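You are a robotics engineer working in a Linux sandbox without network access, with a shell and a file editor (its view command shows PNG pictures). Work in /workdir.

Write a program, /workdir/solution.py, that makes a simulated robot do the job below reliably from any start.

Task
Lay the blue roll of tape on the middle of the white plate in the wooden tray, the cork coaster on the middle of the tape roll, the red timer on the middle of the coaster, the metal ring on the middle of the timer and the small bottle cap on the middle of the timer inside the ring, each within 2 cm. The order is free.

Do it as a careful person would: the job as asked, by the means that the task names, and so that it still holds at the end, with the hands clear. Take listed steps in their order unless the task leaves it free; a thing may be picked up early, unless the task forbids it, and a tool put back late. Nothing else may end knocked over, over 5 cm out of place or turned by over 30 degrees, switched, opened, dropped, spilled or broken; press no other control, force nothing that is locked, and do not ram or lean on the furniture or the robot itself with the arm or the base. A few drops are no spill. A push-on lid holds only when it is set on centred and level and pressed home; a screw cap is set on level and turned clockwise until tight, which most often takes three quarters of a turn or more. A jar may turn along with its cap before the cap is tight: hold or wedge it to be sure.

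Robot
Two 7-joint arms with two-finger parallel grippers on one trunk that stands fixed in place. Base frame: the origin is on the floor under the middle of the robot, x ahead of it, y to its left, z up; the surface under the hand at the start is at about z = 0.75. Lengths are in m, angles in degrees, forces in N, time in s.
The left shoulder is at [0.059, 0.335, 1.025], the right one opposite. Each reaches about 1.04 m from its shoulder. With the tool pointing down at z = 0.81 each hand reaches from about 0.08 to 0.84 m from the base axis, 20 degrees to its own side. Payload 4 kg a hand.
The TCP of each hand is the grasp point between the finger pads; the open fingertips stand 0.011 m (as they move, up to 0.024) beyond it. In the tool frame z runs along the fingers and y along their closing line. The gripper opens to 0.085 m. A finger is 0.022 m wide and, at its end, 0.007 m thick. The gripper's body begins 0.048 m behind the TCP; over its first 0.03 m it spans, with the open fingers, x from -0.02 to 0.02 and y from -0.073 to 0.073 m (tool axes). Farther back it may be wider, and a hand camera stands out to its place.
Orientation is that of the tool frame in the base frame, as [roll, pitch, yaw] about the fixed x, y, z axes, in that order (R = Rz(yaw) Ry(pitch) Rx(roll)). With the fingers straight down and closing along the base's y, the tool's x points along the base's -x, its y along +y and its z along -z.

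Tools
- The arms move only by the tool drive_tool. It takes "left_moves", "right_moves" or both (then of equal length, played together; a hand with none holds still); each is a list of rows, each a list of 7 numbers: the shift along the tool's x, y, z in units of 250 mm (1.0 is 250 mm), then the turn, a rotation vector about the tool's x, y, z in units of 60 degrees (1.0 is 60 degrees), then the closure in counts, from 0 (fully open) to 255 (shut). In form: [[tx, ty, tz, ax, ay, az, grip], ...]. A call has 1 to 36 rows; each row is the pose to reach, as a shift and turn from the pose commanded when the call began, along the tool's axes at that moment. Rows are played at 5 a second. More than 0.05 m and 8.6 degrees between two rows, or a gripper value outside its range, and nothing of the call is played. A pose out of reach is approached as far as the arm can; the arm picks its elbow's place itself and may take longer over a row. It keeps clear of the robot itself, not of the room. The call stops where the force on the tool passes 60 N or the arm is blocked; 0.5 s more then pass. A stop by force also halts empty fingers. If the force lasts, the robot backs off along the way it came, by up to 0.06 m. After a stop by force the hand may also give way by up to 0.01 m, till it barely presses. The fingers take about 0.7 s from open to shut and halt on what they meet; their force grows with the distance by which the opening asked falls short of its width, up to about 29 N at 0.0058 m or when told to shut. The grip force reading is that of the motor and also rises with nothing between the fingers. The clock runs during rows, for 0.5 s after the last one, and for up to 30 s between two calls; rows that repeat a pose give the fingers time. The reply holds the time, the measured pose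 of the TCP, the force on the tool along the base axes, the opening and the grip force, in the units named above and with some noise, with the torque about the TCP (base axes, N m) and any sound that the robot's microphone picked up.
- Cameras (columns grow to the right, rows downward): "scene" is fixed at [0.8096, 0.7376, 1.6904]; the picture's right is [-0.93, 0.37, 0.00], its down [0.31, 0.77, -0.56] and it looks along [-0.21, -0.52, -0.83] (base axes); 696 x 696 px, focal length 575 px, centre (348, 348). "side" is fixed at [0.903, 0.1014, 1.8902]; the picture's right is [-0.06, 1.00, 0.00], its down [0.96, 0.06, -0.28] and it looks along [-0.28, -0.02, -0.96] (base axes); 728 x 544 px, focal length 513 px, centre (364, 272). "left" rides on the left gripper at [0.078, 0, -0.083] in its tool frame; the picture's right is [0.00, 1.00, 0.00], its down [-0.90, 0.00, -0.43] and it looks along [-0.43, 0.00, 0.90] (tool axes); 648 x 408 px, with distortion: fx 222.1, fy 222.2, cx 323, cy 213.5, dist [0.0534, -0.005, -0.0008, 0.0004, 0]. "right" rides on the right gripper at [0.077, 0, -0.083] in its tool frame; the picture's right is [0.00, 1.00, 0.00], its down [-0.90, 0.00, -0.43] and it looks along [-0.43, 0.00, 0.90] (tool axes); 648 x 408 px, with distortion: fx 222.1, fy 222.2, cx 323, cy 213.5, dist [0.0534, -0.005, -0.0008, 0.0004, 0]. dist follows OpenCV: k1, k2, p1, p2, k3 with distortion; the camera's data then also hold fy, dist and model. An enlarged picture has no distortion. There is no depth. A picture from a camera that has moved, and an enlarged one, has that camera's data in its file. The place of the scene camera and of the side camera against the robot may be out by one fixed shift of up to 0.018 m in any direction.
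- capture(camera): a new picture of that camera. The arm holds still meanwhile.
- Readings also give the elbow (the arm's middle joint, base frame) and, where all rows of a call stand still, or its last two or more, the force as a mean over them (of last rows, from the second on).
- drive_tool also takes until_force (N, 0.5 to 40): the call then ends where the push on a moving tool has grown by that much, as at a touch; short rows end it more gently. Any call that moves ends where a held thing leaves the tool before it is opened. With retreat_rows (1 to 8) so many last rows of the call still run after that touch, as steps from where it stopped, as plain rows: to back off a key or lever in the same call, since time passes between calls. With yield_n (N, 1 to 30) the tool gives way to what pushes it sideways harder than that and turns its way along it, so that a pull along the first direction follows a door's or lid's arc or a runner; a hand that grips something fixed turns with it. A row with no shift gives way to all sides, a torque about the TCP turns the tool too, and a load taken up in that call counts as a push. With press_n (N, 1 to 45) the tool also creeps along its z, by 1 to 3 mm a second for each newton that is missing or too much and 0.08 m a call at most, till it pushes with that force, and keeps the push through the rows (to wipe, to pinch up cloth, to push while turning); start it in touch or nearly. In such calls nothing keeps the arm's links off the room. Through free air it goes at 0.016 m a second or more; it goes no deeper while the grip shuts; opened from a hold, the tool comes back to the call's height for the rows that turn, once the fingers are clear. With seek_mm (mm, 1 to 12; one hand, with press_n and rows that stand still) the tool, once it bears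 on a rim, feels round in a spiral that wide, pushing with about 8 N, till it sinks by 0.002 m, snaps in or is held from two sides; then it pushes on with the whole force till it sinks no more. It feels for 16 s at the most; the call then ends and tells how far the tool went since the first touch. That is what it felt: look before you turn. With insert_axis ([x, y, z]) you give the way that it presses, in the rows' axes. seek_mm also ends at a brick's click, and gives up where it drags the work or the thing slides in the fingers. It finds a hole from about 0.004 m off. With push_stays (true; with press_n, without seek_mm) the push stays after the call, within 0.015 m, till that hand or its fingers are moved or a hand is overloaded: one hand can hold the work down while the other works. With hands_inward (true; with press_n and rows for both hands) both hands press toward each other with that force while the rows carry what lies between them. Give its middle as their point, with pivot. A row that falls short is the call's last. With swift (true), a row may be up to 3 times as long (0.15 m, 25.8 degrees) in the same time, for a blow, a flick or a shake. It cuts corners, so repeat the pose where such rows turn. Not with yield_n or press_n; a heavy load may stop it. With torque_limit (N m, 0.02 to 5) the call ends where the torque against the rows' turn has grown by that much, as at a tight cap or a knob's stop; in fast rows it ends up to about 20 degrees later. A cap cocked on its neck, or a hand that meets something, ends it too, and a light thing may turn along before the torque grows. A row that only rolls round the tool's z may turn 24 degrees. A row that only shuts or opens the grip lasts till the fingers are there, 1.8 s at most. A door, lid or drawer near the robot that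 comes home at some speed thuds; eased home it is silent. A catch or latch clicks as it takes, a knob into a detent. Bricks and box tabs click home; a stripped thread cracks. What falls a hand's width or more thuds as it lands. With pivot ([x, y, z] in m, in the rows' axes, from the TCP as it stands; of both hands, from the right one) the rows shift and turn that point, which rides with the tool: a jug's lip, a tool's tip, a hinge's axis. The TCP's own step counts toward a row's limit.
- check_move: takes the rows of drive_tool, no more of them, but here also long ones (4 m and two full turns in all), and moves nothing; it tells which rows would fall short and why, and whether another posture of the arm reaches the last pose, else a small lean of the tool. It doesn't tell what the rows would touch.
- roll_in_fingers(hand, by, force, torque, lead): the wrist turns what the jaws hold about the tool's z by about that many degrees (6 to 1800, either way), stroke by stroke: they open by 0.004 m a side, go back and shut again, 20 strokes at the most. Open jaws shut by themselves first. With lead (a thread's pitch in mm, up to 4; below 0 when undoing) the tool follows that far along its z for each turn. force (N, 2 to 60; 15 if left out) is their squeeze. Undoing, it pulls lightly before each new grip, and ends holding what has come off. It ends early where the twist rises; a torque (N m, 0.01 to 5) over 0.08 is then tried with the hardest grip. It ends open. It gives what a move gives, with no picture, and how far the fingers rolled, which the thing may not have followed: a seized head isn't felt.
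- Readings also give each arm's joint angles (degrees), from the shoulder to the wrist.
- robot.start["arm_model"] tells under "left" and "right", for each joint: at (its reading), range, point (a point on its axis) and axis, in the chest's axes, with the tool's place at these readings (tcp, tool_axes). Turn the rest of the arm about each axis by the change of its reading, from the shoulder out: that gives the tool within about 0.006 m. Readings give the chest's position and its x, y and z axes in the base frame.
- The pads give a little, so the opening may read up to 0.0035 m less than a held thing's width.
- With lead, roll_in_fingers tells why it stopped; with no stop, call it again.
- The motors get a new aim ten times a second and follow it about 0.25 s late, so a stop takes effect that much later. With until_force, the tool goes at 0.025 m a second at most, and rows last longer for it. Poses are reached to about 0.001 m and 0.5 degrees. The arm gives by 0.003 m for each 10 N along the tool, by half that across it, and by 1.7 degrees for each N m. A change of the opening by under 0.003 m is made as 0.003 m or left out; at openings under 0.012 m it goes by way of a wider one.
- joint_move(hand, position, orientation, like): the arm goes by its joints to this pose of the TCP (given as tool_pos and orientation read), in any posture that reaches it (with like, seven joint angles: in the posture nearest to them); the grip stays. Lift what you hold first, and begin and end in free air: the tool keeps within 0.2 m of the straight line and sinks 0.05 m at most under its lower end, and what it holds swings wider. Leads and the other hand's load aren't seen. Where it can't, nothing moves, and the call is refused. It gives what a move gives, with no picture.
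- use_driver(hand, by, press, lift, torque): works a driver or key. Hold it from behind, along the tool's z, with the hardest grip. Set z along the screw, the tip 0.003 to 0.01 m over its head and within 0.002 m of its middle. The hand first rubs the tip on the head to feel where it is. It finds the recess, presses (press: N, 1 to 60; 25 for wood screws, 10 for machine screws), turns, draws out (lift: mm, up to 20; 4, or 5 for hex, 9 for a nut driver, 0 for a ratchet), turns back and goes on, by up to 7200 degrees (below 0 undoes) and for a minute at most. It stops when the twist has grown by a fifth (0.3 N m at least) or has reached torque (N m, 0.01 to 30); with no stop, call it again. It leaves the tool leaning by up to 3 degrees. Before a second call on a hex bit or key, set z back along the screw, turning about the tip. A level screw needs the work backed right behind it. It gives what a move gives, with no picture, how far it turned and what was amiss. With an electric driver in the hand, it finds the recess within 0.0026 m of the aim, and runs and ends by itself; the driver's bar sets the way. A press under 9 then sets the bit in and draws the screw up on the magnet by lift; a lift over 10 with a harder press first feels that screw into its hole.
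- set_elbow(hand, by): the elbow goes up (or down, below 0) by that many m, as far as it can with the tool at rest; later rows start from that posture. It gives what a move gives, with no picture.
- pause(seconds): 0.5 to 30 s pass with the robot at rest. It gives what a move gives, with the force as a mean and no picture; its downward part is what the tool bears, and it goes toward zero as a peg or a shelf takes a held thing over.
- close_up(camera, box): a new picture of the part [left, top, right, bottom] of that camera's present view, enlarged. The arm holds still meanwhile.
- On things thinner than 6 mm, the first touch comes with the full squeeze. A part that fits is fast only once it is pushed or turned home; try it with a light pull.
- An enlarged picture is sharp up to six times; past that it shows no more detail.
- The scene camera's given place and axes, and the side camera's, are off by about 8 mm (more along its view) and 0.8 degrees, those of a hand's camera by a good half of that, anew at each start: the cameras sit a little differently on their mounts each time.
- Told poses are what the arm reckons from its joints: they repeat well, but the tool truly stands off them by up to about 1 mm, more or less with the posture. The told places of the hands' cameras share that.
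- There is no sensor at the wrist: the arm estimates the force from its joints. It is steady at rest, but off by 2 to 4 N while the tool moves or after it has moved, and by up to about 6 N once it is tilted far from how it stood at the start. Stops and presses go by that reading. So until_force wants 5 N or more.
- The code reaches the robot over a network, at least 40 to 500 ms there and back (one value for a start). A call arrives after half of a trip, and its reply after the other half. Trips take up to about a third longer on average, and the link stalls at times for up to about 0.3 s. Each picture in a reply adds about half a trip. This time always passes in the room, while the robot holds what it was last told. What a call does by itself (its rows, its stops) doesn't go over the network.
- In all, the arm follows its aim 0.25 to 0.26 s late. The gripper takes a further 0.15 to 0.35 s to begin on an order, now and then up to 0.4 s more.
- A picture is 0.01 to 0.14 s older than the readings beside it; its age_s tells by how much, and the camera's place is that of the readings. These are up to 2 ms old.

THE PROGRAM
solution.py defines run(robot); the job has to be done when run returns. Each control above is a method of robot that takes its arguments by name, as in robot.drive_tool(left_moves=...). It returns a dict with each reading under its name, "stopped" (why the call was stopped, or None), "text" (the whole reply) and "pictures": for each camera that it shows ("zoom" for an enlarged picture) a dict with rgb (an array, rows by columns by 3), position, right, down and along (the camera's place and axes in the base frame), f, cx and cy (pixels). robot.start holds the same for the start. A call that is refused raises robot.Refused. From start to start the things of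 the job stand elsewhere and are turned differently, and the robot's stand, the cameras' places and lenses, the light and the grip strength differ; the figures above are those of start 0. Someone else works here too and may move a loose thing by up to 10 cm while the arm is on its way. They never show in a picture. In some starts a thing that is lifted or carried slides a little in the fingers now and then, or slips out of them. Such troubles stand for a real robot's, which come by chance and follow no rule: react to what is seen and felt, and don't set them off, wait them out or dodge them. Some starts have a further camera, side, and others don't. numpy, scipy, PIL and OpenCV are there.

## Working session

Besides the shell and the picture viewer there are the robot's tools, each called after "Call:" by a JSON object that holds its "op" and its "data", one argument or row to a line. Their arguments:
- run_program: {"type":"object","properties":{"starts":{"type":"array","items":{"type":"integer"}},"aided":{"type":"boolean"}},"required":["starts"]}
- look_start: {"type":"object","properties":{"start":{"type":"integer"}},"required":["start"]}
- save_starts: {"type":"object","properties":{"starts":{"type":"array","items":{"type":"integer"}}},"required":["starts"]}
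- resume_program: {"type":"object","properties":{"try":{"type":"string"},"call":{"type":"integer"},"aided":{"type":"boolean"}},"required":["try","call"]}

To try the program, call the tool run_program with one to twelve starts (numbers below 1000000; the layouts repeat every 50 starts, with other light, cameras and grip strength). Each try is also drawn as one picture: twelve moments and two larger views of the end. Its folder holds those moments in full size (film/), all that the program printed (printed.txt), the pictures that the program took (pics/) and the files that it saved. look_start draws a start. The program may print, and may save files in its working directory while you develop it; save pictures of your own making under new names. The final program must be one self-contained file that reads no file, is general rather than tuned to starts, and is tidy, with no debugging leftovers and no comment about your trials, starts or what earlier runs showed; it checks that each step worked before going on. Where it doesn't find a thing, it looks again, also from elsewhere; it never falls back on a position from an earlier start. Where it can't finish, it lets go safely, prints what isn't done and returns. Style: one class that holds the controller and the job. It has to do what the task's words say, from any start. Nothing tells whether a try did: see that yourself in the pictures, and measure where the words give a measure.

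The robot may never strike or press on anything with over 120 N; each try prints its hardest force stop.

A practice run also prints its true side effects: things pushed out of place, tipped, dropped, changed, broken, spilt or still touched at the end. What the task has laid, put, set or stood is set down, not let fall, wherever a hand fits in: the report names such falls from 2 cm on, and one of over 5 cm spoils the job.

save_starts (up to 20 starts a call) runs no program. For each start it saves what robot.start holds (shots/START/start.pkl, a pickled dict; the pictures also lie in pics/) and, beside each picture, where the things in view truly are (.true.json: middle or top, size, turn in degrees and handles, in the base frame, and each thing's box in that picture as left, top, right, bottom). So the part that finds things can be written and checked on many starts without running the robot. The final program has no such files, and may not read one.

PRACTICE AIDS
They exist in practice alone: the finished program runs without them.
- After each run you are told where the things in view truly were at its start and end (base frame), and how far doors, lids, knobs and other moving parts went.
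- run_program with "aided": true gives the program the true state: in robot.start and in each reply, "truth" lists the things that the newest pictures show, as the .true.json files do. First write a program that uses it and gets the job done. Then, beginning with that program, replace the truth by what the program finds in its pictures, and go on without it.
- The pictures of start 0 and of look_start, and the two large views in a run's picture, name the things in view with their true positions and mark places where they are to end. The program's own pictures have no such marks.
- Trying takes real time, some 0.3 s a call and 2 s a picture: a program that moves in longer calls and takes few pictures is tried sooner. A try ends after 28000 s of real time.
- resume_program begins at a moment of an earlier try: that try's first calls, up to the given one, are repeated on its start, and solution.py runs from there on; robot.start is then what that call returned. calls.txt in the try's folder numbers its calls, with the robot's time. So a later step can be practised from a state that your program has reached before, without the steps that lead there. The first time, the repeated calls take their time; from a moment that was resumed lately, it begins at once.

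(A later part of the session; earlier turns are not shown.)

```bash
cd /workdir/dev; sed -n 420,830p main.py
```

```text
    """How a camera sits off its told place (shift and turn, in its own axes), from views of the plate's rim.

    Gives that, the plate's spot and how far the rim's points are left off on average.
    """
    radius, height = THINGS['plate'].outline[0]
    likely = np.array([0.004, 0.004, 0.008, 0.008, 0.008, 0.008])

    def residuals(x):
        parts = [x[:6] / likely]
        for view, points in sightings:
            sights = (points - view['position']) @ view['axes']
            eye, axes = mounted(view, x[:6])
            ways = sights @ axes.T
            rim = eye + ways * ((plate[2] + height - eye[2]) / ways[:, 2:])
            parts.append((apart(rim[:, :2], x[6:]) - radius) / 0.002)
        return np.concatenate(parts)

    result = least_squares(residuals, np.r_[np.zeros(6), plate[:2]], x_scale=0.005)
    return result.x[:6], at_height(result.x[6:], plate[2]), 0.002 * np.abs(result.fun[6:]).mean()


def mounted(view, mount):
    """The place and the axes of a camera that sits off the view's by mount."""
    return view['position'] + view['axes'] @ mount[:3], view['axes'] @ Rotation.from_rotvec(mount[3:]).as_matrix()


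def is_bare(view, spot, radius):
    """Whether the table around spot is in view and shows nothing lying on it."""
    count = int(radius / 0.004)
    patch = sample(tinted(view, 'pale', TABLE), level_grid(spot, (count, count), 0.004))
    return bool(np.abs(patch - cv2.GaussianBlur(patch, (0, 0), 3)).max() < 0.5)


# ---------------------------------------------------------------- the robot and the job

class Stacker:
    def __init__(self, robot):
        self.robot = robot
        self.reading = dict(robot.start)
        self.aim = {hand: self.pose(hand) for hand in SIDES}
        self.opening = dict.fromkeys(SIDES, OPEN)
        self.mount = {hand: np.zeros(6) for hand in SIDES}
        self.shoulder = {hand: np.add(robot.start['chest position'], robot.start['arm_model'][hand]['point'][1])
                         for hand in SIDES}
        self.busy = set()           # the hands that are away from their rest
        self.held = None            # the grip on the thing that is being carried
        self.at = {}                # where the things were last seen
        self.lost = {}              # where the missing ones were last known to be
        self.stack = ['plate']      # what lies on the stack, from the bottom up
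        self.cap_inside = False     # whether the cap was seen inside the ring
        self.tray = None            # its middle and its axes
        self.tray_in_doubt = False
        self.ground = []            # points known to be on the table
        self.tried = []             # the grips tried so far, each with the spot where it was tried

    # ------------------------------------------------------------ moving

    def pose(self, hand):
        angles = self.reading[hand + '_orientation']
        return np.array(self.reading[hand + '_tool_pos']), Rotation.from_euler('xyz', angles, degrees=True).as_matrix()

    def rows(self, path):
        """The arguments of drive_tool that lead through a list of poses."""
        moves = {}
        for hand in path[0]:
            closure = int(round(np.clip((OPEN - self.opening[hand]) * 3000, 0, 255)))
            steps = [difference(self.aim[hand], poses[hand]) for poses in path]
            moves[hand + '_moves'] = [[*map(float, shift / 0.25), *map(float, turn / 60), closure] for shift, turn in steps]
        return moves

    def stretch(self, poses):
        """By how much the worst of these poses is too far from its shoulder or too near to it."""
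        spans = [np.linalg.norm(p - WRIST * axes[:, 2] - self.shoulder[hand]) for hand, (p, axes) in poses.items()]
        return max(max(spans) - REACH[1], REACH[0] - min(spans))

    def move(self, poses, step=0.04, until_force=None):
        """Goes to the poses at up to step a row. With until_force, tells whether a touch ended the move."""
        for arch in (0, 0.05, 0.1, 0.2, 0):
            way = course(self.aim, poses, arch)
            marks = [way(share) for share in np.linspace(0, 1, 9)]
            if until_force or max(map(self.stretch, marks[1:-1])) < 0.01:
                break
        legs = [difference(a[hand], b[hand]) for a, b in zip(marks, marks[1:]) for hand in poses]
        count = len(marks) * max(max(np.linalg.norm(shift) / step, np.linalg.norm(turn) / 8) for shift, turn in legs)
        shares = np.linspace(0, 1, min(int(count * (1 if until_force else 1.4)) + 2, 36))
        if not until_force:
            shares = shares * shares * (3 - 2 * shares)
        guard = {'until_force': until_force} if until_force else {}
        self.reading.update(self.robot.drive_tool(**self.rows([*map(way, shares[1:]), poses]), **guard))

        errors = [difference(poses[hand], self.pose(hand)) for hand in poses]
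        short = any(np.linalg.norm(shift) > 0.007 or np.linalg.norm(turn) > 2.5 for shift, turn in errors)
        stopped = self.reading['stopped']
        if not stopped and not short:
            self.aim.update(course(poses, {hand: self.pose(hand) for hand in poses}, 0)(0.4))
            return False
        self.aim.update({hand: self.pose(hand) for hand in poses})
        if stopped and until_force and 'left the tool' not in stopped:
            return True
        raise Setback(stopped or 'a pose was out of reach')

    def can_follow(self, route):
        return not any(key.endswith('fall short') for key in self.robot.check_move(**self.rows(route)))

    def shift(self, hands, by, **options):
        return self.move({hand: (self.aim[hand][0] + by, self.aim[hand][1]) for hand in hands}, **options)

    def set_jaws(self, hand, opening):
        self.opening[hand] = opening
        self.reading.update(self.robot.drive_tool(**self.rows([{hand: self.aim[hand]}] * 3)))

    def rise(self, hands):
        """Takes the hands straight up, over everything on the table and the stack."""
        missing = TRAVEL_HEIGHT - min(self.aim[hand][0][2] for hand in hands)
        if missing > 0.01:
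            self.shift(hands, missing * UP, step=0.03)

    def travel(self, poses, opening=OPEN):
        """Takes empty hands to the poses by a safe way, with the other hand at rest."""
        self.rest(self.busy - set(poses))
        self.busy.update(poses)
        self.rise(poses)
        self.opening.update(dict.fromkeys(poses, opening))
        above = {hand: (at_height(p, max(p[2], TRAVEL_HEIGHT)), axes) for hand, (p, axes) in poses.items()}
        self.move(above)
        if any(p[2] < TRAVEL_HEIGHT for p, _ in poses.values()):
            self.move(poses, step=0.03)

    def rest_spot(self, hand):
        return np.array([0.4, 0.52 * SIDES[hand], TABLE + 0.28])

    def rest(self, hands):
        if hands:
            self.rise(hands)
            self.move({hand: (self.rest_spot(hand), stance(0, 0)) for hand in hands})
            self.busy = self.busy - set(hands)
            for hand in list(hands):
                if np.abs(self.reading[hand + '_joint angles'][0:3:2]).max() > 70:
                    self.unwind(hand)

    def unwind(self, hand):
        """Brings the arm to rest by its joints, in the posture that the job is done from; tells whether it could."""
        try:
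            self.reading.update(self.robot.joint_move(hand=hand, position=self.rest_spot(hand).tolist(),
                                                      orientation=[180, 0, 0], like=READY_JOINTS))
        except self.robot.Refused:
            return False
        self.aim[hand] = self.pose(hand)
        return True

    def bearing(self, hand, spot):
        x, y, _ = spot - self.shoulder[hand]
        return np.degrees(np.arctan2(y, x))

    # ------------------------------------------------------------ looking

    def view(self, camera):
        """A new picture; that of a hand's camera is corrected for its mount and knows where the gripper is."""
        self.reading.update(self.robot.capture(camera=camera))
        view = dict(self.reading['pictures'][camera], hidden=[])
        view['axes'] = np.column_stack([view['right'], view['down'], view['along']])
        if camera in SIDES:
            position, axes = self.pose(camera)
            view['position'], view['axes'] = mounted(view, self.mount[camera])
            view['hidden'] = [position + part @ axes.T for part in gripper_parts(self.reading[camera + '_grip_width'])]
        return view

    def look_at(self, spot, distance, hand=None, turn=0, slant=0):
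        """A picture of spot from that far off, with a turn and a slant as near to those asked as a hand can get."""
        hands = [hand] if hand else sorted(SIDES, key=lambda h: apart(spot, self.shoulder[h]) - 0.15 * (h in self.busy))
        leans = sorted(range(-20, 65, 5), key=lambda lean: abs(lean - 15 - slant))
        for hand, share, lean in product(hands, (1, 0.5, 0), leans):
            axes = stance(self.bearing(hand, spot) + share * turn, lean)
            position = spot - axes @ (CAMERA + distance * SIGHT)
            low, high = (at_height(position, max(position[2], z)) for z in (LOOK_HEIGHT, TRAVEL_HEIGHT))
            if max(self.stretch({hand: (p, axes)}) for p in (low, high)) < -0.01:
                self.travel({hand: (low, axes)})
                return self.view(hand)
        raise Setback('a place cannot be looked at')

    def measure(self, view, name, near, span, sure=0.45):
        """Where the view shows the thing within span of near, at that level; None if it doesn't."""
        thing = THINGS[name]
        score, spot = scan(view, thing, near, span)
        spot, share, grown, _ = fit(view, thing, spot)
        pixel = np.linalg.norm(spot - view['position']) / view['f']
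        return spot if min(score, share) > sure and abs(grown) < 0.001 + 0.06 * thing.radius + pixel else None

    def floor(self, points):
        """The height of the table, the tray's floor or the plate under points."""
        outward, plate = apart(points, self.at['plate']), THINGS['plate']
        on_plate = TRAY_FLOOR + np.interp(outward, [0.058, plate.radius], [PLATE_FLOOR, plate.height])
        return np.where(outward < plate.radius, on_plate, np.where(self.beyond_tray(points) < 0, TRAY_FLOOR, TABLE))

    def level(self, name, spot):
        """The height at which the thing would lie at spot, off the stack."""
        return TRAY_FLOOR if name == 'plate' else float(self.floor(spot + THINGS[name].radius / 2 * rays(8)).max())

    def without_others(self, view, name):
        """The view with the other things, but for the plate, among its known solids."""
        others = [solid(THINGS[other], spot) for other, spot in self.at.items() if other not in (name, 'plate')]
        return dict(view, hidden=view['hidden'] + others)

    def spy(self, view, name):
        """Where the view shows a thing that lies flat: at its last place, or anywhere nearby."""
        if name in self.at and (spot := self.measure(view, name, self.at[name], 0.012, sure=0.55)) is not None:
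            return spot
        view = self.without_others(view, name)
        low = np.maximum(view['position'][:2] - 0.35, TABLE_MIDDLE[:2] - TABLE_SPAN)
        high = np.minimum(view['position'][:2] + 0.35, TABLE_MIDDLE[:2] + TABLE_SPAN)
        score, spot = scan(view, THINGS[name], at_height((low + high) / 2, TABLE + 0.005), (high - low) / 2)
        if score < 0.5:
            return None
        return self.measure(view, name, at_height(spot, self.level(name, spot)), 0.025, sure=0.7)

    def sight(self, name, near, spans=(0.17, 0.02)):
        """The middle and the axis of a thing that lies any way around near; None if it isn't there.

        The axis of a thing that lies flat on the table, the tray's floor or the plate is UP itself.
        """
        thing = THINGS[name]
        for span in spans:
            views = [self.without_others(self.look_at(at_height(near, TABLE + 0.04), 0.24 + span / 2, None, *angles), name)
                     for angles in ((-60, 25), (60, 25), (0, 0))]
            rise = min(span, 0.065)
            near = at_height(near, np.clip(near[2], TABLE + rise, TABLE + 0.13 - rise))
            score, near, axis = seek(views, name, near, np.array([span, span, rise]))
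            if score < 0.36 - span / 2:
                return None
        flat = self.measure(views[-1], name, at_height(near, self.level(name, near)), 0.012, sure=0.7)
        if flat is not None and abs(near[2] + half_height(thing, axis) - flat[2] - thing.height) < 0.011:
            return flat + thing.height / 2 * UP, UP
        return near, axis if name == 'timer' or axis[2] > 0 else -axis

    def lose(self, name, near):
        """Forgets where the thing is, but for a place to begin the search."""
        self.at.pop(name, None)
        self.lost[name] = near
        self.stack = [layer for layer in self.stack if layer != name]

    def note(self, view, names):
        for name in names:
            spot = self.spy(view, name)
            if spot is not None:
                self.at[name] = spot

    def leads(self, names):
        """Places worth a look: where a fixed camera seems to show a missing thing, then the whole table."""
        for camera in [camera for camera in ('side', 'scene') if camera in self.robot.start['pictures']]:
            self.rest(self.busy)
            view = self.view(camera)
            matches = [(name, *scan(view, THINGS[name], TABLE_MIDDLE, TABLE_SPAN)) for name in names if name not in self.at]
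            for name, score, spot in sorted(matches, key=lambda match: -match[2][1]):
                if score > 0.3 and name not in self.at:
                    yield spot
        for y, xs in zip((0.5, 0.17, -0.17, -0.5), ((0.4, 0.7), (0.7, 0.4)) * 2):
            yield from (np.array([x, y, TABLE]) for x in xs)

    def search(self, names):
        """Looks around till the things are found."""
        for spot in self.leads(names):
            self.note(self.look_at(spot, 0.38), [name for name in names if name not in self.at])
            if all(name in self.at for name in names):
                return

    def calibrate(self, hand):
        """Works out how the hand's camera sits, from views of the plate at several distances and headings."""
        for _ in range(3):
            self.mount[hand], sightings = np.zeros(6), []
            for distance, turn in ((0.42, 0), (0.24, -45), (0.24, 45), (0.42, 45)):
                view = self.look_at(self.at['plate'], distance, hand, turn * SIDES[hand])
                spot = self.measure(view, 'plate', self.at['plate'], 0.12)
                if spot is not None:
                    sightings.append((view, fit(view, THINGS['plate'], spot)[3]))
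            if len(sightings) >= 3:
                self.mount[hand], self.at['plate'], error = fit_mount(sightings, self.at['plate'])
                if error < 0.0008:
                    return
        raise Setback(f'the {hand} camera could not be calibrated')

    def survey(self):
        hindered = [hand for hand in SIDES if not self.unwind(hand)]
        self.busy = {hand for hand in hindered if not self.unwind(hand)}
        self.search(['plate'])
        if 'plate' not in self.at:
            raise Setback('the plate was not found')
        for hand in SIDES:
            self.calibrate(hand)
        self.tray = fit_tray(self.view('right'), self.at['plate'])
        self.search(ORDER[1:])
        middle, axes = self.tray
        self.ground = [middle + axes[:, :2] @ (TRAY_HALF * corner) for corner in product((-1, 1), repeat=2)]
        for name, spot in self.at.items():
            self.ground.extend(spot + THINGS[name].radius * rays(12))

    def seat(self, name):
        """The middle of the top of what the thing is to lie on."""
        return at_height(self.at[THINGS[name].support], stack_level(name))

    def shift_stack(self, by):
        for name in self.stack:
            self.at[name] = self.at[name] + by
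        self.tray_in_doubt = True

    def inspect(self):
        """Looks at the stack and brings up to date what lies on it, from its top down."""
        view = self.look_at(self.at[self.stack[-1]] + (THINGS[self.stack[-1]].height + 0.02) * UP, 0.22)
        plate = self.measure(view, 'plate', self.at['plate'], 0.12)
        if plate is not None and apart(plate, self.at['plate']) > 0.006:
            self.shift_stack(plate - self.at['plate'])
        for name in ORDER[len(self.stack):][:1]:
            elsewhere = name in self.at and apart(self.at[name], self.seat(name)) > 0.03
            if not elsewhere and (spot := self.measure(view, name, self.seat(name), 0.02, sure=0.7)) is not None:
                self.at[name] = spot
                self.stack.append(name)
        for name in self.stack[:0:-1]:
            spot = self.measure(view, name, self.seat(name), THINGS[THINGS[name].support].radius)
            if spot is not None:
                self.at[name] = spot
                break
            self.lose(name, self.at[name])
        if 'ring' in self.stack:
            cap = self.measure(view, 'cap', self.at['cap'], 0.012)
            self.cap_inside = cap is not None and apart(cap, self.at['ring']) < 0.006
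        if self.tray_in_doubt:
            self.tray = fit_tray(self.look_at(self.at['plate'], 0.42), self.at['plate'])
            self.tray_in_doubt = False

    def lies_well(self, name):
        if name == 'plate':
            return True
        return apart(self.at[name], self.seat(name)) < THINGS[name].slack and (name != 'ring' or self.cap_inside)

    # ------------------------------------------------------------ planning

    def beyond_tray(self, points):
        """How far points lie outside the tray's outer edge, below 0 inside it."""
        middle, axes = self.tray
        over = np.abs(((points - middle) @ axes)[..., :2]) - TRAY_HALF
        return np.linalg.norm(np.maximum(over, 0), axis=-1) + np.minimum(over.max(axis=-1), 0)

    def clearance(self, points, name, floor):
        """The distances from points, lowered from above, to the tray's walls and to what rises over floor."""
        across = np.abs((points - self.tray[0]) @ self.tray[1][:, 0])
        solids = [(np.abs(self.beyond_tray(points) + TRAY_WALL / 2) - TRAY_WALL / 2,
                   np.interp(across, [0.08, TRAY_HALF[0] - TRAY_WALL], [TRAY_TOP, TRAY_RIM]))]
        for other, spot in self.at.items():
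            thing = THINGS[other]
            if other != name and spot[2] + thing.height > floor + 0.002 and (other != 'plate' or floor <= TRAY_FLOOR):
                solids.append((apart(points, spot) - thing.radius, spot[2] + thing.height))
        return np.min([np.hypot(np.maximum(beside, 0), np.maximum(points[:, 2] - top, 0)) for beside, top in solids], axis=0)

    def room(self, poses, body, name, floor):
        """The least clearance of hands in these poses."""
        return self.clearance(np.vstack([p + body @ axes.T for p, axes in poses]), name, floor).min()

    def strain(self, poses):
        """By how much these poses, or those at travel height over them, are out of reach."""
        raised = {hand: (at_height(p, max(p[2], TRAVEL_HEIGHT)), axes) for hand, (p, axes) in poses.items()}
        return max(self.stretch(poses), self.stretch(raised) - 0.005)

    def headings(self, grip, spot, body):
        """The headings with which the hands can work at spot, each after its cost, the cheapest first."""
        straight = np.mean([self.bearing(hand, spot) for hand in grip.hands])
        options = []
        for turn in range(-60, 61, 10) if len(grip.hands) == 2 else range(-120, 121, 15):
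            poses = hold(grip, spot, straight + turn)
            if (strain := self.strain(poses)) < 0 and (room := self.room(poses.values(), body, grip.name, spot[2])) > 0.005:
                cost = (turn * len(grip.hands) / 60) ** 2 + max(0.025 - room, 0) / 0.005 + max(strain + 0.03, 0) / 0.02
                options.append((cost, straight + turn))
        return sorted(options)

    def tried_at(self, spot, name, kind):
        return [old for old, place in self.tried if old.name == name and isinstance(old, kind) and apart(place, spot) < 0.01]

    def plan(self, name, start, goal):
        """The best grip for taking the thing from start to goal; None if there is none."""
        jaws = JAWS[name]
        body = hand_points(jaws.opening)
        if name == 'coaster':
            choices = [SIDES]
        else:
            choices = [{hand: side} for hand in SIDES for side in ((1, -1) if jaws.aside else (0,))]
        tried = self.tried_at(start, name, Grip)
        options = []
        for hands, lean in product(choices, range(0, 41, 5)):
            grip = Grip(name, hands, jaws.width, lean, 0, 0)
            picks = self.headings(grip, start, body)
            places = self.headings(grip, goal, body)[:1] if picks else []
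            for (pick_cost, pick), (place_cost, place) in product(picks, places):
                alike = sum(old.hands == hands and abs(old.pick - pick) < 25 for old in tried)
                across = max(-SIDES[hand] * start[1] for hand in hands)
                cost = pick_cost + place_cost + abs(lean - jaws.lean) / 15 + 2 * alike + max(across, 0) / 0.05
                if abs(pick - place) < 160:
                    options.append((cost, grip._replace(pick=pick, place=place)))
        return min(options, key=lambda option: option[0])[1] if options else None

    def plan_clasp(self, name, middle, axis):
        """The best clasp on a thing that lies any way; None if there is none."""
        options, tried = [], self.tried_at(middle, name, Clasp)
        way, steep = (axis, 0.75) if JAWS[name].aside else (UP, 0.45)
        level = self.level(name, middle)
        for (point, line, width), play in product(closing_lines(name, middle, axis), (0.022, 0.01)):
            opening, down = min(width + play, OPEN), unit(line[2] * line - UP)
            body = np.vstack([hand_points(opening), *gripper_parts(width)])
            for lean, depth in product(range(-40, 61, 10), (0.008, 0.003, -0.001)):
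                axes = np.column_stack([np.cross(line, down), line, down]) @ stance(0, 0).T @ stance(0, lean)
                position = point + (depth - fingertip(width)) * axes[:, 2]
                points = position + body @ axes.T
                if -way @ axes[:, 2] < steep or (points[:, 2] - self.floor(points) < margin(body)).any():
                    continue
```

```bash
cd /workdir/dev; sed -n 830,1300p main.py
```

```text
                    continue
                if (room := (self.clearance(points, name, level) - margin(body)).min()) < 0:
                    continue
                cost, landing = best_landing(name, (middle - position) @ axes, axis @ axes, body)
                cost += lean_cost(lean) + 2 * abs(line[2]) + (max(0.012 - room, 0) - depth - play) / 0.005
                for hand in SIDES if landing else ():
                    turn = (heading_of(axes) - self.bearing(hand, middle) + 180) % 360 - 180
                    if abs(turn) < 125 and (strain := self.strain({hand: (position, axes)})) < 0:
                        alike = sum(hand in old.hands and old.pose[1][:, 1] @ line > 0.9 for old in tried)
                        awkward = (turn / 90) ** 2 + max(strain + 0.03, 0) / 0.02 + max(-SIDES[hand] * middle[1], 0) / 0.1
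                        options.append((cost + awkward + 3 * alike,
                                        Clasp(name, [hand], width, opening, (position, axes), way, landing)))
        return min(options, key=lambda option: option[0])[1] if options else None

    def landing_pose(self, clasp, spot):
        """The pose in which the clasped thing is set down on spot, with the least turn; None if there is none."""
        (hand,), (lean, offset), now = clasp.hands, clasp.landing, heading_of(clasp.pose[1])
        for heading in sorted(self.bearing(hand, spot) + np.arange(-90, 91, 15), key=lambda heading: abs(heading - now)):
            axes = stance(heading, lean)
            pose = spot + axes @ stance(0, lean).T @ offset, axes
            if self.strain({hand: pose}) < -0.01 and self.room([pose], hand_points(OPEN), clasp.name, TABLE) > 0.015:
                return pose if abs(heading - now) < 160 else None
        return None

    def free_spots(self, name, near):
        """Spots on the table with room for the thing, the nearest first."""
        known = cv2.convexHull(np.float32([point[:2] for point in self.ground]))
        spots = level_grid(TABLE_MIDDLE, (TABLE_SPAN / 0.03).astype(int), 0.03).reshape(-1, 3)
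        edge, gap = THINGS[name].radius * rays(16), 0.02 if name == 'coaster' else 0.04
        for spot in spots[np.argsort(apart(spots, near))]:
            on_table = cv2.pointPolygonTest(known, spot[:2].tolist(), True) > 0.025 and self.beyond_tray(spot) > 0
            if on_table and self.clearance(spot + edge, name, TABLE).min() > gap:
                yield spot

    def is_handy(self, name, spot):
        """Whether the thing could be taken to the stack from anywhere close around spot."""
        goal = at_height(self.at['plate'], stack_level(name))
        return all(self.plan(name, spot + nudge, goal) for nudge in 0.012 * rays(4))

    # ------------------------------------------------------------ handling

    def locate(self, hands, name, near, span):
        """Where the hands' cameras show the thing close to near; None if they don't."""
        spots = [spot for hand in hands if (spot := self.measure(self.view(hand), name, near, span)) is not None]
        return np.mean(spots, axis=0) if spots else None

    def has_moved(self, hands, name):
        """Looks at the thing and its neighbours; gives how far it is from where it was, or None if it isn't seen."""
        views = [self.view(hand) for hand in hands]
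        self.note(views[0], [other for other in self.at if other != name and other not in self.stack])
        spots = [spot for view in views if (spot := self.spy(view, name)) is not None]
        if not spots:
            return None
        before, self.at[name] = self.at[name], np.mean(spots, axis=0)
        return apart(self.at[name], before)

    def hover(self, poses, name, opening):
        """Takes the hands to poses over the thing; tells whether it is still there."""
        self.travel(poses, opening)
        moved = self.has_moved(poses, name)
        if moved is None:
            self.lose(name, self.at[name])
        return moved is not None and moved < 0.01

    def pick(self, grip, goal):
        """Takes hold of the thing; False if that has to be planned anew."""
        name, jaws = grip.name, JAWS[grip.name]
        self.tried.append((grip, self.at[name]))
        if not self.hover(hold(grip, self.at[name] + HOVER * UP, grip.pick), name, jaws.opening):
            return False
        spot = self.at[name]
        route = [hold(grip, place + lift * UP, heading) for place, lift, heading in
                 ((spot, 0, grip.pick), (spot, HOVER, grip.pick), (goal, 0.05, grip.place), (goal, 0, grip.place))]
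        if not self.can_follow(route):
            return False
        self.move(route[1], step=0.01)
        if self.move(route[0], step=0.01, until_force=8):
            self.shift(grip.hands, 0.002 * UP)
        if (self.has_moved(grip.hands, name) or 0) > 0.005:
            return False
        if max(self.aim[hand][0][2] - route[0][hand][0][2] for hand in grip.hands) > THINGS[name].height / 2:
            return False
        if name == 'coaster':
            self.move(hold(grip, spot, grip.pick, PINCH), step=0.003)
        else:
            self.set_jaws(*grip.hands, jaws.width - 0.012)
        self.take(grip)
        return True

    def take(self, grip):
        self.held = grip
        self.stack = [layer for layer in self.stack if layer != grip.name]
        self.check_hold()

    def check_hold(self):
        """Raises a setback if the fingers don't stand as wide as the held thing."""
        if any(abs(self.reading[hand + '_grip_width'] - self.held.width) > 0.006 for hand in self.held.hands):
            raise Setback(f'the {self.held.name} is not in the fingers')

    def carry(self, spot, heading, **options):
        """Moves the held thing, as it was gripped, to spot."""
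        touched = self.move(hold(self.held, spot, heading, PINCH), **options)
        self.check_hold()
        return touched

    def held_at(self, heading):
        """Where the held thing is, if it hasn't shifted in the grip."""
        poses = hold(self.held, np.zeros(3), heading, PINCH)
        return np.mean([self.pose(hand)[0] - poses[hand][0] for hand in poses], axis=0)

    def drift(self, heading):
        """How far the held thing is seen from where the grip should have it."""
        expected = self.held_at(heading)
        spot = self.locate(self.held.hands, self.held.name, expected, 0.012)
        if spot is None and self.held.name == 'coaster':
            self.held = None
            self.lose('coaster', expected)
            raise Setback('the coaster is not between the hands')
        return np.zeros(3) if spot is None else spot - expected

    def target(self, name):
        """Where the thing is to go on the stack; the ring has to pass over the cap."""
        seat = self.seat(name)
        if name != 'ring':
            return seat
        inward = seat - self.at['cap']
        return self.at['cap'] + inward * min(0.5, 0.001 / max(np.linalg.norm(inward), 1e-6))

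    def see_top(self, hands, span):
        """Measures the top of the stack anew; tells whether it was seen."""
        top = self.stack[-1]
        spot = self.locate(hands, top, self.at[top], span)
        if spot is not None:
            if apart(spot, self.at[top]) > 0.01:
                self.shift_stack(spot - self.at[top])
            self.at[top] = spot
        return spot is not None

    def cruise(self, spot):
        """The height at which a carried thing clears the tray's walls and what stands at spot."""
        tops = [at[2] + THINGS[name].height for name, at in self.at.items()
                if name != self.held.name and apart(at, spot) < 0.2]
        return max(TRAY_TOP, spot[2], *tops) + 0.022

    def bring(self, spot, heading, from_heading):
        """Lifts the held thing and carries it to above spot."""
        here = self.held_at(from_heading)
        if here[2] < self.cruise(here) - 0.005:
            self.carry(at_height(here, self.cruise(here)), from_heading, step=0.02)
        self.carry(at_height(spot, self.cruise(spot)), heading, step=0.025)

    def lower(self, spot, heading):
        """Lowers the held thing onto spot; gives how far above it the touch came, or None without one."""
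        hands = self.held.hands
        if self.held.name == 'coaster':
            if self.carry(spot + 0.0005 * UP, heading, step=0.004, until_force=7):
                self.shift(hands, 0.001 * UP)
            return self.held_at(heading)[2] - spot[2]
        before = 0
        for _ in range(4):
            if not self.carry(spot - 0.007 * UP, heading, step=0.001, until_force=5):
                return None
            early = self.held_at(heading)[2] - spot[2]
            if early < 0.003 or abs(early - before) < 0.0015:
                break
            before = early
            self.shift(hands, 0.003 * UP)
        return early

    def release(self):
        grip, self.held = self.held, None
        if grip.name == 'coaster':
            self.move({hand: (self.aim[hand][0] - side * (SPREAD - PINCH) * self.aim[hand][1][:, 1], self.aim[hand][1])
                       for hand, side in grip.hands.items()}, step=0.003)
        else:
            self.set_jaws(*grip.hands, JAWS[grip.name].opening)
        self.rise(grip.hands)

    def set_down(self, heading, spot=None):
        """Sets the held thing down on spot, or on the stack, and opens only once its support is felt."""
        name, hands = self.held.name, self.held.hands
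        for _ in range(3):
            goal = self.target(name) if spot is None else spot
            if not self.carry(goal + 0.02 * UP, heading, step=0.01, until_force=7):
                drift = self.drift(heading)
                self.carry(goal - drift + 0.02 * UP, heading, step=0.005)
                early = self.lower(goal - drift, heading)
                if early is not None and early < (0.008 if name == 'ring' and spot is None else 0.016):
                    self.at[name] = goal
                    return self.release()
            self.shift(hands, 0.025 * UP, step=0.01)
            if spot is None and not self.see_top(hands, 0.012):
                break
        raise Setback(f'the {name} found no proper support')

    def transfer(self, name):
        """Lays the thing on the stack; False if there is no grip for that."""
        for _ in range(8):
            if name not in self.at:
                self.find(name)
            goal = self.target(name)
            grip = self.plan(name, self.at[name], goal)
            if grip is None:
                return False
            if self.pick(grip, goal):
                break
        else:
            raise Setback(f'the {name} could not be gripped')
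        try:
            self.bring(goal - 0.07 * stance(grip.place, 0)[:, 0], grip.place, grip.pick)
            if not self.see_top(grip.hands, 0.12):
                raise Setback(f'the {self.stack[-1]} is not where it was')
            self.bring(self.target(name), grip.place, grip.place)
            self.set_down(grip.place)
        except Setback:
            self.put_back()
            raise
        self.stack.append(name)
        return True

    def put_back(self):
        """After a setback, returns a thing that is still held to where it came from."""
        if self.held:
            self.check_hold()
            origin = self.at[self.held.name]
            self.bring(origin, self.held.pick, heading_of(self.aim[next(iter(self.held.hands))][1]))
            self.set_down(self.held.pick, origin)

    def let_go(self):
        """Frees the hands wherever they are: lowers what they still hold till it touches, opens and rises."""
        if self.held:
            hands = self.held.hands
            here = np.mean([self.aim[hand][0] for hand in hands], axis=0)
            self.lose(self.held.name, here)
            if all(self.reading[hand + '_grip_width'] > self.held.width - 0.006 for hand in hands):
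                self.shift(hands, (TABLE - here[2]) * UP, step=0.005, until_force=6)
            self.release()
        if self.busy:
            self.rise(self.busy)

    def relocate(self, name, middle, axis, suits):
        """Takes a thing, however it lies, to the nearest free spot that suits; False if there is no way."""
        clasp = self.plan_clasp(name, middle, axis)
        for spot in self.free_spots(name, middle) if clasp else ():
            landing = self.landing_pose(clasp, spot)
            if landing and suits(spot) and is_bare(self.look_at(spot, 0.3), spot, THINGS[name].radius + 0.01):
                break
        else:
            return False
        (hand,), (position, axes) = clasp.hands, clasp.pose
        self.tried.append((clasp, middle))
        self.travel({hand: (position + 0.035 * clasp.way + (HOVER - 0.035) * UP, axes)}, clasp.opening)
        if not self.can_follow([{hand: (p + lift * UP, frame)} for (p, frame), lift in
                                ((clasp.pose, 0), (clasp.pose, HOVER), (landing, HOVER), (landing, 0))]):
            raise Setback(f'the arm cannot follow the way planned for the {name}')
        if self.move({hand: (position + 0.035 * clasp.way, axes)}, step=0.01, until_force=8) or \
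                self.move({hand: (position, axes)}, step=0.003, until_force=7):
            self.shift([hand], 0.002 * clasp.way)
        if np.linalg.norm(self.aim[hand][0] - position) > 0.012:
            self.shift([hand], 0.02 * clasp.way)
            raise Setback(f'something is in the way to the {name}')
        self.set_jaws(hand, clasp.width - 0.012)
        self.take(clasp)
        cruise = max(self.cruise(middle), self.cruise(spot))
        self.shift([hand], max(cruise - middle[2] + half_height(THINGS[name], axis), 0.02) * UP, step=0.015)
        for lift in (cruise - TABLE, 0.02):
            self.move({hand: (landing[0] + lift * UP, landing[1])}, step=0.02)
        self.move({hand: (landing[0] - 0.015 * UP, landing[1])}, step=0.001, until_force=5)
        self.release()
        self.at[name] = spot
        return True

    def find(self, name):
        """Looks for a missing thing, first where it was lost, and stands it on the table unless it lies flat."""
        if name not in LOOKS:
            self.search([name])
        for near in chain([self.lost[name]] if name in self.lost else [], self.leads([name])) if name in LOOKS else ():
            if (pose := self.sight(name, near)) is not None:
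                middle, axis = pose
                self.lost[name] = middle
                if axis is UP:
                    self.at[name] = middle - THINGS[name].height / 2 * UP
                elif not self.relocate(name, middle, axis, lambda spot: self.is_handy(name, spot)):
                    raise Setback(f'there is no way to grip the {name} as it lies')
                break
        if name not in self.at:
            raise Setback(f'the {name} was not found')

    def plan_slide(self, start, goal):
        """The hand, its offset from the coaster and its axes for drawing it from start to goal; None if there is none."""
        swept = [p + THINGS['coaster'].radius * rays(16) for p in np.linspace(start, goal, 20)]
        gaps = [self.clearance(edge, 'coaster', TABLE).min() for edge in swept]
        if min(gaps) < min(0.008, gaps[0] - 0.001):
            return None
        body, options = hand_points(SLIDE_OPENING), []
        for hand, lean, heading in product(SIDES, (0, -10, 10, 20), range(-90, 91, 30)):
            axes = stance(heading, lean)
            offset = (THINGS['coaster'].height + 0.011 * abs(axes[2, 0])) * UP - fingertip(SLIDE_OPENING) * axes[:, 2]
            way = np.linspace(start, goal, 8) + offset
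            if max(self.stretch({hand: (p, axes)}) for p in way) < 0:
                room = self.room([(p, axes) for p in way], body, 'coaster', TABLE)
                cost = abs(lean) / 10 + abs(heading - self.bearing(hand, start)) / 90 + max(0.025 - room, 0) / 0.005
                if room > 0.005:
                    options.append((cost + apart(start, self.shoulder[hand]), hand, offset, axes))
        return min(options, key=lambda option: option[0])[1:] if options else None

    def slide_coaster(self, goal):
        """Draws the coaster along the table under the fingertips; it lags behind them, so this takes several strokes."""
        for _ in range(12):
            start = self.at.get('coaster', goal)
            plan = self.plan_slide(start, goal)
            if apart(start, goal) < 0.012 or plan is None:
                return
            hand, offset, axes = plan
            if not self.hover({hand: (start + offset + HOVER * UP, axes)}, 'coaster', SLIDE_OPENING):
                continue
            stroke = (goal - start) * min(1, 0.07 / apart(start, goal))
            first = self.at['coaster'] + offset - 0.2 * stroke
            if self.move({hand: (first + 0.006 * UP, axes)}, step=0.01, until_force=8):
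                continue
            if (self.has_moved([hand], 'coaster') or 0) < 0.01:
                self.shift([hand], -0.01 * UP, step=0.001, until_force=5)
                path = [{hand: (self.aim[hand][0] + share * stroke, axes)} for share in np.linspace(0, 1, 8)]
                self.reading.update(self.robot.drive_tool(**self.rows(path), press_n=7))
                self.aim[hand] = self.pose(hand)
                self.shift([hand], HOVER * UP)
                self.has_moved([hand], 'coaster')

    def set_aside(self, name, suits):
        """Moves a thing that lies flat to the nearest free spot that suits; False if there is no way."""
        here = self.at[name]
        if name != 'coaster':
            seen = self.sight(name, here + THINGS[name].height / 2 * UP, spans=[0.02])
            if seen is None:
                self.lose(name, here)
            return seen is None or self.relocate(name, *seen, suits)
        for spot in filter(suits, self.free_spots(name, here) if here[2] == TABLE else ()):
            if self.plan_slide(here, spot):
                self.slide_coaster(spot)
                return True
        return False

    def make_room(self, name):
        """For a thing that cannot be taken to the stack from where it lies: moves it, or else a neighbour."""
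        here = self.at[name]
        if self.set_aside(name, lambda spot: apart(spot, here) > 0.03 and self.is_handy(name, spot)):
            return
        loose = [other for other in self.at if other != name and other not in self.stack]
        for other in sorted(loose, key=lambda other: apart(self.at[other], here)):
            if apart(self.at[other], here) < 0.25 and self.set_aside(
                    other, lambda spot: apart(spot, here) > 0.25 and self.is_handy(other, spot)):
                return
        raise Setback(f'there is no way to grip the {name}')

    # ------------------------------------------------------------ the job

    def advance(self):
        """Checks the stack and does the next step; False once it is complete."""
        self.inspect()
        name = self.stack[-1]
        if self.lies_well(name):
            if self.stack == ORDER:
                return False
            name = ORDER[len(self.stack)]
        if name == self.stack[-1] == 'ring' or not self.transfer(name):
            self.make_room(name)
        return True

    def attempt(self, step):
        """Runs a step; after a setback, frees the hands and gives None."""
        try:
            return step()
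        except (Setback, self.robot.Refused) as trouble:
            print('Setback:', trouble)
        try:
            self.let_go()
        except (Setback, self.robot.Refused) as trouble:
            print('While letting go:', trouble)
        return None

    def work(self):
        for _ in range(2):
            if not self.ground:
                self.attempt(self.survey)
        setbacks = 0
        for _ in range(24 if self.ground else 0):
            going = self.attempt(self.advance)
            setbacks += going is None
            if going is False or setbacks > 8:
                break
        self.attempt(lambda: self.rest(self.busy))
        undone = [name for name in ORDER if name not in self.stack or not self.lies_well(name)]
        print('Not done: ' + ', '.join(undone) if undone else 'The stack is complete.')


def run(robot):
    Stacker(robot).work()
```

```bash
cd /workdir; ls; ls dev; cat dev/mk.sh; cat dev/debug.py; ls -d */ | head -50
```

```text
dev
pics
runs
shots
solution.py
start0
base.py
common.py
debug.py
e1.py
e2.py
e3.py
e4.py
ed.py
ev1.py
ev2.py
f2.py
f3.out
f3.py
fall.py
hg.py
hm.py
m.png
m1.png
m_scene0.png
m_scene12.png
m_scene24.png
m_scene36.png
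m_side.png
main.py
main_v1.py
mk.sh
mont.py
p2.out
p2.py
plantest.py
recs.py
rv.py
see.py
st.pk
st.py
t1.py
vs.py
x_drop.py
#!/bin/bash
# mk.sh [extra lines]  -> solution.py with development wrapper
cd /workdir; cat dev/main.py dev/debug.py > solution.py; for x in "$@"; do if [ -f "$x" ]; then cat "$x"; else echo "$x"; fi >> solution.py; done; python3 -c "import ast;ast.parse(open('solution.py').read())"


# ======================================================== development only
import pickle, traceback, time, builtins
np.set_printoptions(precision=4, suppress=True, linewidth=200)
LOG = open('log.txt', 'w')
def log(*a): builtins.print(*a, file=LOG, flush=True)
def print(*a): builtins.print(*a); log('PRINT', *a)
TN = {'tape': 'masking tape', 'coaster': 'coaster', 'timer': 'kitchen timer', 'cap': 'lid', 'ring': 'napkin ring', 'plate': 'side plate_top'}
DZ = {'tape': -.0125, 'coaster': -.003, 'timer': -.017, 'cap': -.0065, 'ring': -.014, 'plate': -.006}
class Spy:
    def __init__(s, r): s._r = r; s.start = r.start; s.Refused = r.Refused; s.T = {}; s.n = 0; s.take(r.start)
    def take(s, rep):
        for x in rep.get('truth') or []:
            k = x['name'] + ('_top' if 'top' in x else '')
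            if k in TN.values() or k in ('dial', 'wooden tray_top'): s.T[k] = x
        return rep
    def true(s, n):
        t = s.T.get(TN[n])
        return None if t is None else np.array(t.get('centre', t.get('top'))) + UP * DZ[n]
    def __getattr__(s, k):
        def f(**kw):
            s.n += 1; rep = s.take(getattr(s._r, k)(**kw))
            if k == 'check_move' and 'every row is in reach' not in rep['text']: log('   CHECK', rep['text'][:400], list(rep))
            elif k not in ('capture', 'check_move'):
                extra = [l for l in rep['text'].splitlines() if not l.startswith(('left_', 'right_', 'clock', 'chest', 'stopped')) and 'joints allow' not in l]
                hs = [h for h in SIDES if h + '_moves' in kw or kw.get('hand') == h]
                who = [f.name for f in traceback.extract_stack()[-5:-1] if f.name not in ('move', 'f', 'g')][-2:]
                log(f"  #{s.n} {rep['clock']:.0f}", '/'.join(who), *[f"{h[0]} {rep[h+'_tool_pos']} J{[round(a) for a in rep[h+'_joint angles']]} F{rep[h+'_ft_force']} w{rep[h+'_grip_width']}" for h in hs], (rep['stopped'] or '')[:120], extra or '')
            return rep
        return f
_seek, _bare = seek, is_bare
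def seek(*a): r = _seek(*a); log('     seek %.2f' % r[0], r[1], r[2]); return r
def is_bare(*a): r = _bare(*a); log('     bare', r, a[1]); return r
class Dev(Stacker):
    CHEAT = False
    nview = 0
    def view(s, camera):
        v = super().view(camera); s.nview += 1; v['id'] = s.nview
        v['who'] = '/'.join(f.name for f in traceback.extract_stack()[-4:-1] if f.name[0] != '<' and f.name != 'g')
        d = {k: x for k, x in v.items() if k != 'tints'}
        d.update(camera=camera, T={n: s.robot.true(n) for n in TN}, tilt={n: s.robot.T.get(TN[n], {}).get('tilt') for n in TN}, at=dict(s.at), held=s.held and s.held.name, stack=list(s.stack),
                 pose=s.pose(camera) if camera in SIDES else None, width=s.reading.get(camera + '_grip_width'))
        if isinstance(s.held, Grip) and s.robot.true(s.held.name) is not None:
            h = next(iter(s.held.hands)); ax = s.pose(h)[1]; hd = np.degrees(np.arctan2(ax[0, 1], -ax[1, 1]))
            log('   HELD', s.held.name, ((s.robot.true(s.held.name) - s.held_at(hd)) @ (stance(hd, 0) * [1, -1, -1]) * 1e3).round(1), 'tilt', d['tilt'][s.held.name])
        pickle.dump(d, open(f'v{s.nview:03d}.pkl', 'wb'))
        return v
    def measure(s, view, name, near, span, sure=0.45):
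        got = super().measure(view, name, near, span, sure)
        score, spot = scan(view, THINGS[name], near, span); spot, share, grown, _ = fit(view, THINGS[name], spot)
        t = s.robot.true(name); e = None if t is None else (spot - t) * 1e3
        if ('note' not in ''.join(f.name for f in traceback.extract_stack()[-4:])) or (got is not None and (t is None or apart(got, t) > .005)):
            log(f"     v{view['id']} {view['who']} {name} {'ok' if got is not None else 'NO'} sc {score:.2f} sh {share:.2f} gr {grown*1e3:.1f}", spot.round(4) if e is None else 'err %.1f %.1f %.1f' % tuple(e), 'tilt', s.robot.T.get(TN[name], {}).get('tilt'))
        if s.CHEAT and t is not None and np.max(span) < .13 and name != 'plate':
            ok = np.all(np.abs(t - near)[:2] < span + .003) and abs(t[2] - near[2]) < .012
            if ok != (got is not None) or (ok and apart(got, t) > .004):
                if ok and apart(t, view['position']) > .15 and got is None: return None
                log('     CHEAT', name, ok); return at_height(t, near[2]) if ok else None
        return got
    def calibrate(s, hand):
        super().calibrate(hand); t = s.robot.true('plate')
        log('CAL', hand, s.mount[hand][:3] * 1e3, np.degrees(s.mount[hand][3:]), None if t is None else (s.at['plate'] - t) * 1e3)
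    def survey(s):
        super().survey(); log('SURVEY', s.at, 'tray', s.tray[0], np.degrees(np.arctan2(s.tray[1][1, 0], s.tray[1][0, 0])))
    def pick(s, grip, goal):
        log('PICK', grip.name, grip.hands, grip.lean, round(grip.pick), round(grip.place), s.at[grip.name], goal); return super().pick(grip, goal)
    def sight(s, name, near, spans=(0.17, 0.02)):
        r = super().sight(name, near, spans); t = s.robot.true(name)
        if t is not None: t = t - UP * DZ[name]
        log('SIGHT', name, near, '->', r, 'true', t, s.robot.T.get(TN[name], {}).get('tilt'), 'err', None if r is None or t is None else (1e3 * (r[0] - r[1] * .014 * (name == 'timer') - t)).round(1)); return r
    def plan_clasp(s, name, middle, axis):
        c = super().plan_clasp(name, middle, axis)
        if c: A = c.pose[1]; log('CLASP', name, c.hands, c.width, c.opening, 'head %.0f lean %.0f roll %.0f' % (heading_of(A), np.degrees(np.arctan2(A[2,0], -A[2,2])), np.degrees(np.arcsin(A[2,1]))), c.pose[0], 'land', c.landing)
        else: log('CLASP none', name, middle, axis)
        return c
    DROP = {}
    def bring(s, spot, heading, from_heading):
        name = s.held.name; here = s.held_at(from_heading)
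        if s.DROP.get(name) and apart(here, spot) > .1:
            kind = s.DROP[name].pop(0); rng = np.random.default_rng(s.robot.n + int(here[0] * 1e4))
            a, b = at_height(here, s.cruise(here)), at_height(spot, s.cruise(spot))
            line = np.linspace(a, at_height(s.at['plate'], b[2]), 400); R = THINGS[name].radius
            if kind == 'wall': k = np.argmin(np.abs(s.beyond_tray(line) + .006 - rng.uniform(-.9, .9) * R))
            elif kind == 'in': k = np.argmin(np.abs(apart(line, s.at['plate']) - rng.uniform(.03, .12)))
            s.carry(a, from_heading, step=.02); hd = from_heading + (heading - from_heading) * k / 400
            if kind == 'in': line[k, 2] = b[2]
            s.carry(line[k], hd, step=.025)
            h = next(iter(s.held.hands)); s.set_jaws(h, JAWS[name].opening); s.shift([h], .03 * UP); s.set_jaws(h, .006)
            log('FORCED', name, kind, line[k]); s.check_hold()
        super().bring(spot, heading, from_heading)
    def lower(s, spot, heading):
        e = super().lower(spot, heading); log('   early', e); return e
    def drift(s, heading):
        d = super().drift(heading); log('   drift', d * 1e3); return d
    def inspect(s):
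        super().inspect(); log('STACK', s.stack, [round(float(apart(s.at[n], s.seat(n))) * 1e3, 1) for n in s.stack[1:]], 'cpu %.0f' % time.process_time())
def run(robot):
    s = Dev(Spy(robot))
    try: s.work()
    except Exception: log(traceback.format_exc()); raise
dev/
pics/
runs/
shots/
start0/
```

```bash
cd /workdir/runs; ls; ls 012*; for s in 4 11 12; do echo == $s; f=$(ls -d 012*/*$s 2>/dev/null | head -1); echo $f; done
```

```text
003_start0
004_start0
005_start0
006_start0
007_start0
008_start1
008_start14
008_start17
008_start2
008_start5
008_start9
009_start17
009_start21
009_start22
009_start9
010_start1
010_start13
010_start14
010_start24
010_start32
010_start37
010_start6
010_start8
011_start10
011_start2
011_start3
011_start4
011_start5
011_start7
012_start11
012_start12
012_start4
012_start5
012_start11:
calls.txt
film
film.png
log.txt
pics
printed.txt
solution.py
v001.pkl
v002.pkl
v003.pkl
v004.pkl
v005.pkl
v006.pkl
v007.pkl
v008.pkl
v009.pkl
v010.pkl
v011.pkl
v012.pkl
v013.pkl
v014.pkl
v015.pkl
v016.pkl
v017.pkl
v018.pkl
v019.pkl
v020.pkl
v021.pkl
v022.pkl
v023.pkl
v024.pkl
v025.pkl
v026.pkl
v027.pkl
v028.pkl
v029.pkl
v030.pkl
v031.pkl
v032.pkl
v033.pkl
v034.pkl
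v035.pkl
v036.pkl
v037.pkl
v038.pkl
v039.pkl
v040.pkl
v041.pkl
v042.pkl
v043.pkl
v044.pkl
v045.pkl
v046.pkl
v047.pkl
v048.pkl
v049.pkl
v050.pkl
v051.pkl
v052.pkl
v053.pkl
v054.pkl
v055.pkl
v056.pkl
v057.pkl
v058.pkl
v059.pkl
v060.pkl
v061.pkl
v062.pkl
v063.pkl
v064.pkl
v065.pkl
v066.pkl
v067.pkl
v068.pkl

012_start12:
calls.txt
film
film.png
log.txt
pics
printed.txt
solution.py
v001.pkl
v002.pkl
v003.pkl
v004.pkl
v005.pkl
v006.pkl
v007.pkl
v008.pkl
v009.pkl
v010.pkl
v011.pkl
v012.pkl
v013.pkl
v014.pkl
v015.pkl
v016.pkl
v017.pkl
v018.pkl
v019.pkl
v020.pkl
v021.pkl
v022.pkl
v023.pkl
v024.pkl
v025.pkl
v026.pkl
v027.pkl
v028.pkl
v029.pkl
v030.pkl
v031.pkl
v032.pkl
v033.pkl
v034.pkl
v035.pkl
v036.pkl
v037.pkl
v038.pkl
v039.pkl
v040.pkl
v041.pkl
v042.pkl
v043.pkl
v044.pkl
v045.pkl
v046.pkl
v047.pkl
v048.pkl
v049.pkl
v050.pkl
v051.pkl
v052.pkl
v053.pkl
v054.pkl
v055.pkl
v056.pkl
v057.pkl
v058.pkl
v059.pkl
v060.pkl
v061.pkl
v062.pkl
v063.pkl
v064.pkl
v065.pkl
v066.pkl
v067.pkl
v068.pkl
v069.pkl
v070.pkl
v071.pkl
v072.pkl
v073.pkl
v074.pkl
v075.pkl
v076.pkl
v077.pkl
v078.pkl
v079.pkl
v080.pkl
v081.pkl
v082.pkl
v083.pkl
v084.pkl
v085.pkl
v086.pkl
v087.pkl
v088.pkl
v089.pkl
v090.pkl
v091.pkl
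v092.pkl
v093.pkl
v094.pkl
v095.pkl
v096.pkl
v097.pkl

012_start4:
calls.txt
film
film.png
log.txt
pics
printed.txt
solution.py
v001.pkl
v002.pkl
v003.pkl
v004.pkl
v005.pkl
v006.pkl
v007.pkl
v008.pkl
v009.pkl
v010.pkl
v011.pkl
v012.pkl
v013.pkl
v014.pkl
v015.pkl
v016.pkl
v017.pkl
v018.pkl
v019.pkl
v020.pkl
v021.pkl
v022.pkl
v023.pkl
v024.pkl
v025.pkl
v026.pkl
v027.pkl
v028.pkl
v029.pkl
v030.pkl
v031.pkl
v032.pkl
v033.pkl
v034.pkl
v035.pkl
v036.pkl
v037.pkl
v038.pkl
v039.pkl
v040.pkl
v041.pkl

012_start5:
calls.txt
film
film.png
log.txt
pics
printed.txt
solution.py
v001.pkl
v002.pkl
v003.pkl
v004.pkl
v005.pkl
v006.pkl
v007.pkl
v008.pkl
v009.pkl
v010.pkl
v011.pkl
v012.pkl
v013.pkl
v014.pkl
v015.pkl
v016.pkl
v017.pkl
v018.pkl
v019.pkl
v020.pkl
v021.pkl
v022.pkl
v023.pkl
v024.pkl
v025.pkl
v026.pkl
v027.pkl
v028.pkl
v029.pkl
v030.pkl
v031.pkl
v032.pkl
v033.pkl
v034.pkl
v035.pkl
v036.pkl
v037.pkl
v038.pkl
v039.pkl
v040.pkl
v041.pkl
v042.pkl
v043.pkl
v044.pkl
v045.pkl
v046.pkl
v047.pkl
v048.pkl
v049.pkl
v050.pkl
v051.pkl
v052.pkl
v053.pkl
v054.pkl
v055.pkl
v056.pkl
v057.pkl
v058.pkl
v059.pkl
v060.pkl
v061.pkl
v062.pkl
v063.pkl
v064.pkl
v065.pkl
v066.pkl
v067.pkl
v068.pkl
v069.pkl
v070.pkl
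v071.pkl
v072.pkl
v073.pkl
v074.pkl
v075.pkl
v076.pkl
v077.pkl
v078.pkl
v079.pkl
v080.pkl
v081.pkl
v082.pkl
v083.pkl
v084.pkl
v085.pkl
v086.pkl
v087.pkl
v088.pkl
v089.pkl
v090.pkl
v091.pkl
v092.pkl
v093.pkl
v094.pkl
v095.pkl
v096.pkl
v097.pkl
v098.pkl
v099.pkl
v100.pkl
v101.pkl
v102.pkl
v103.pkl
v104.pkl
v105.pkl
v106.pkl
v107.pkl
v108.pkl
v109.pkl
v110.pkl
v111.pkl
v112.pkl
v113.pkl
v114.pkl
v115.pkl
v116.pkl
v117.pkl
v118.pkl
v119.pkl
v120.pkl
v121.pkl
v122.pkl
v123.pkl
v124.pkl
== 4

== 11

== 12
```

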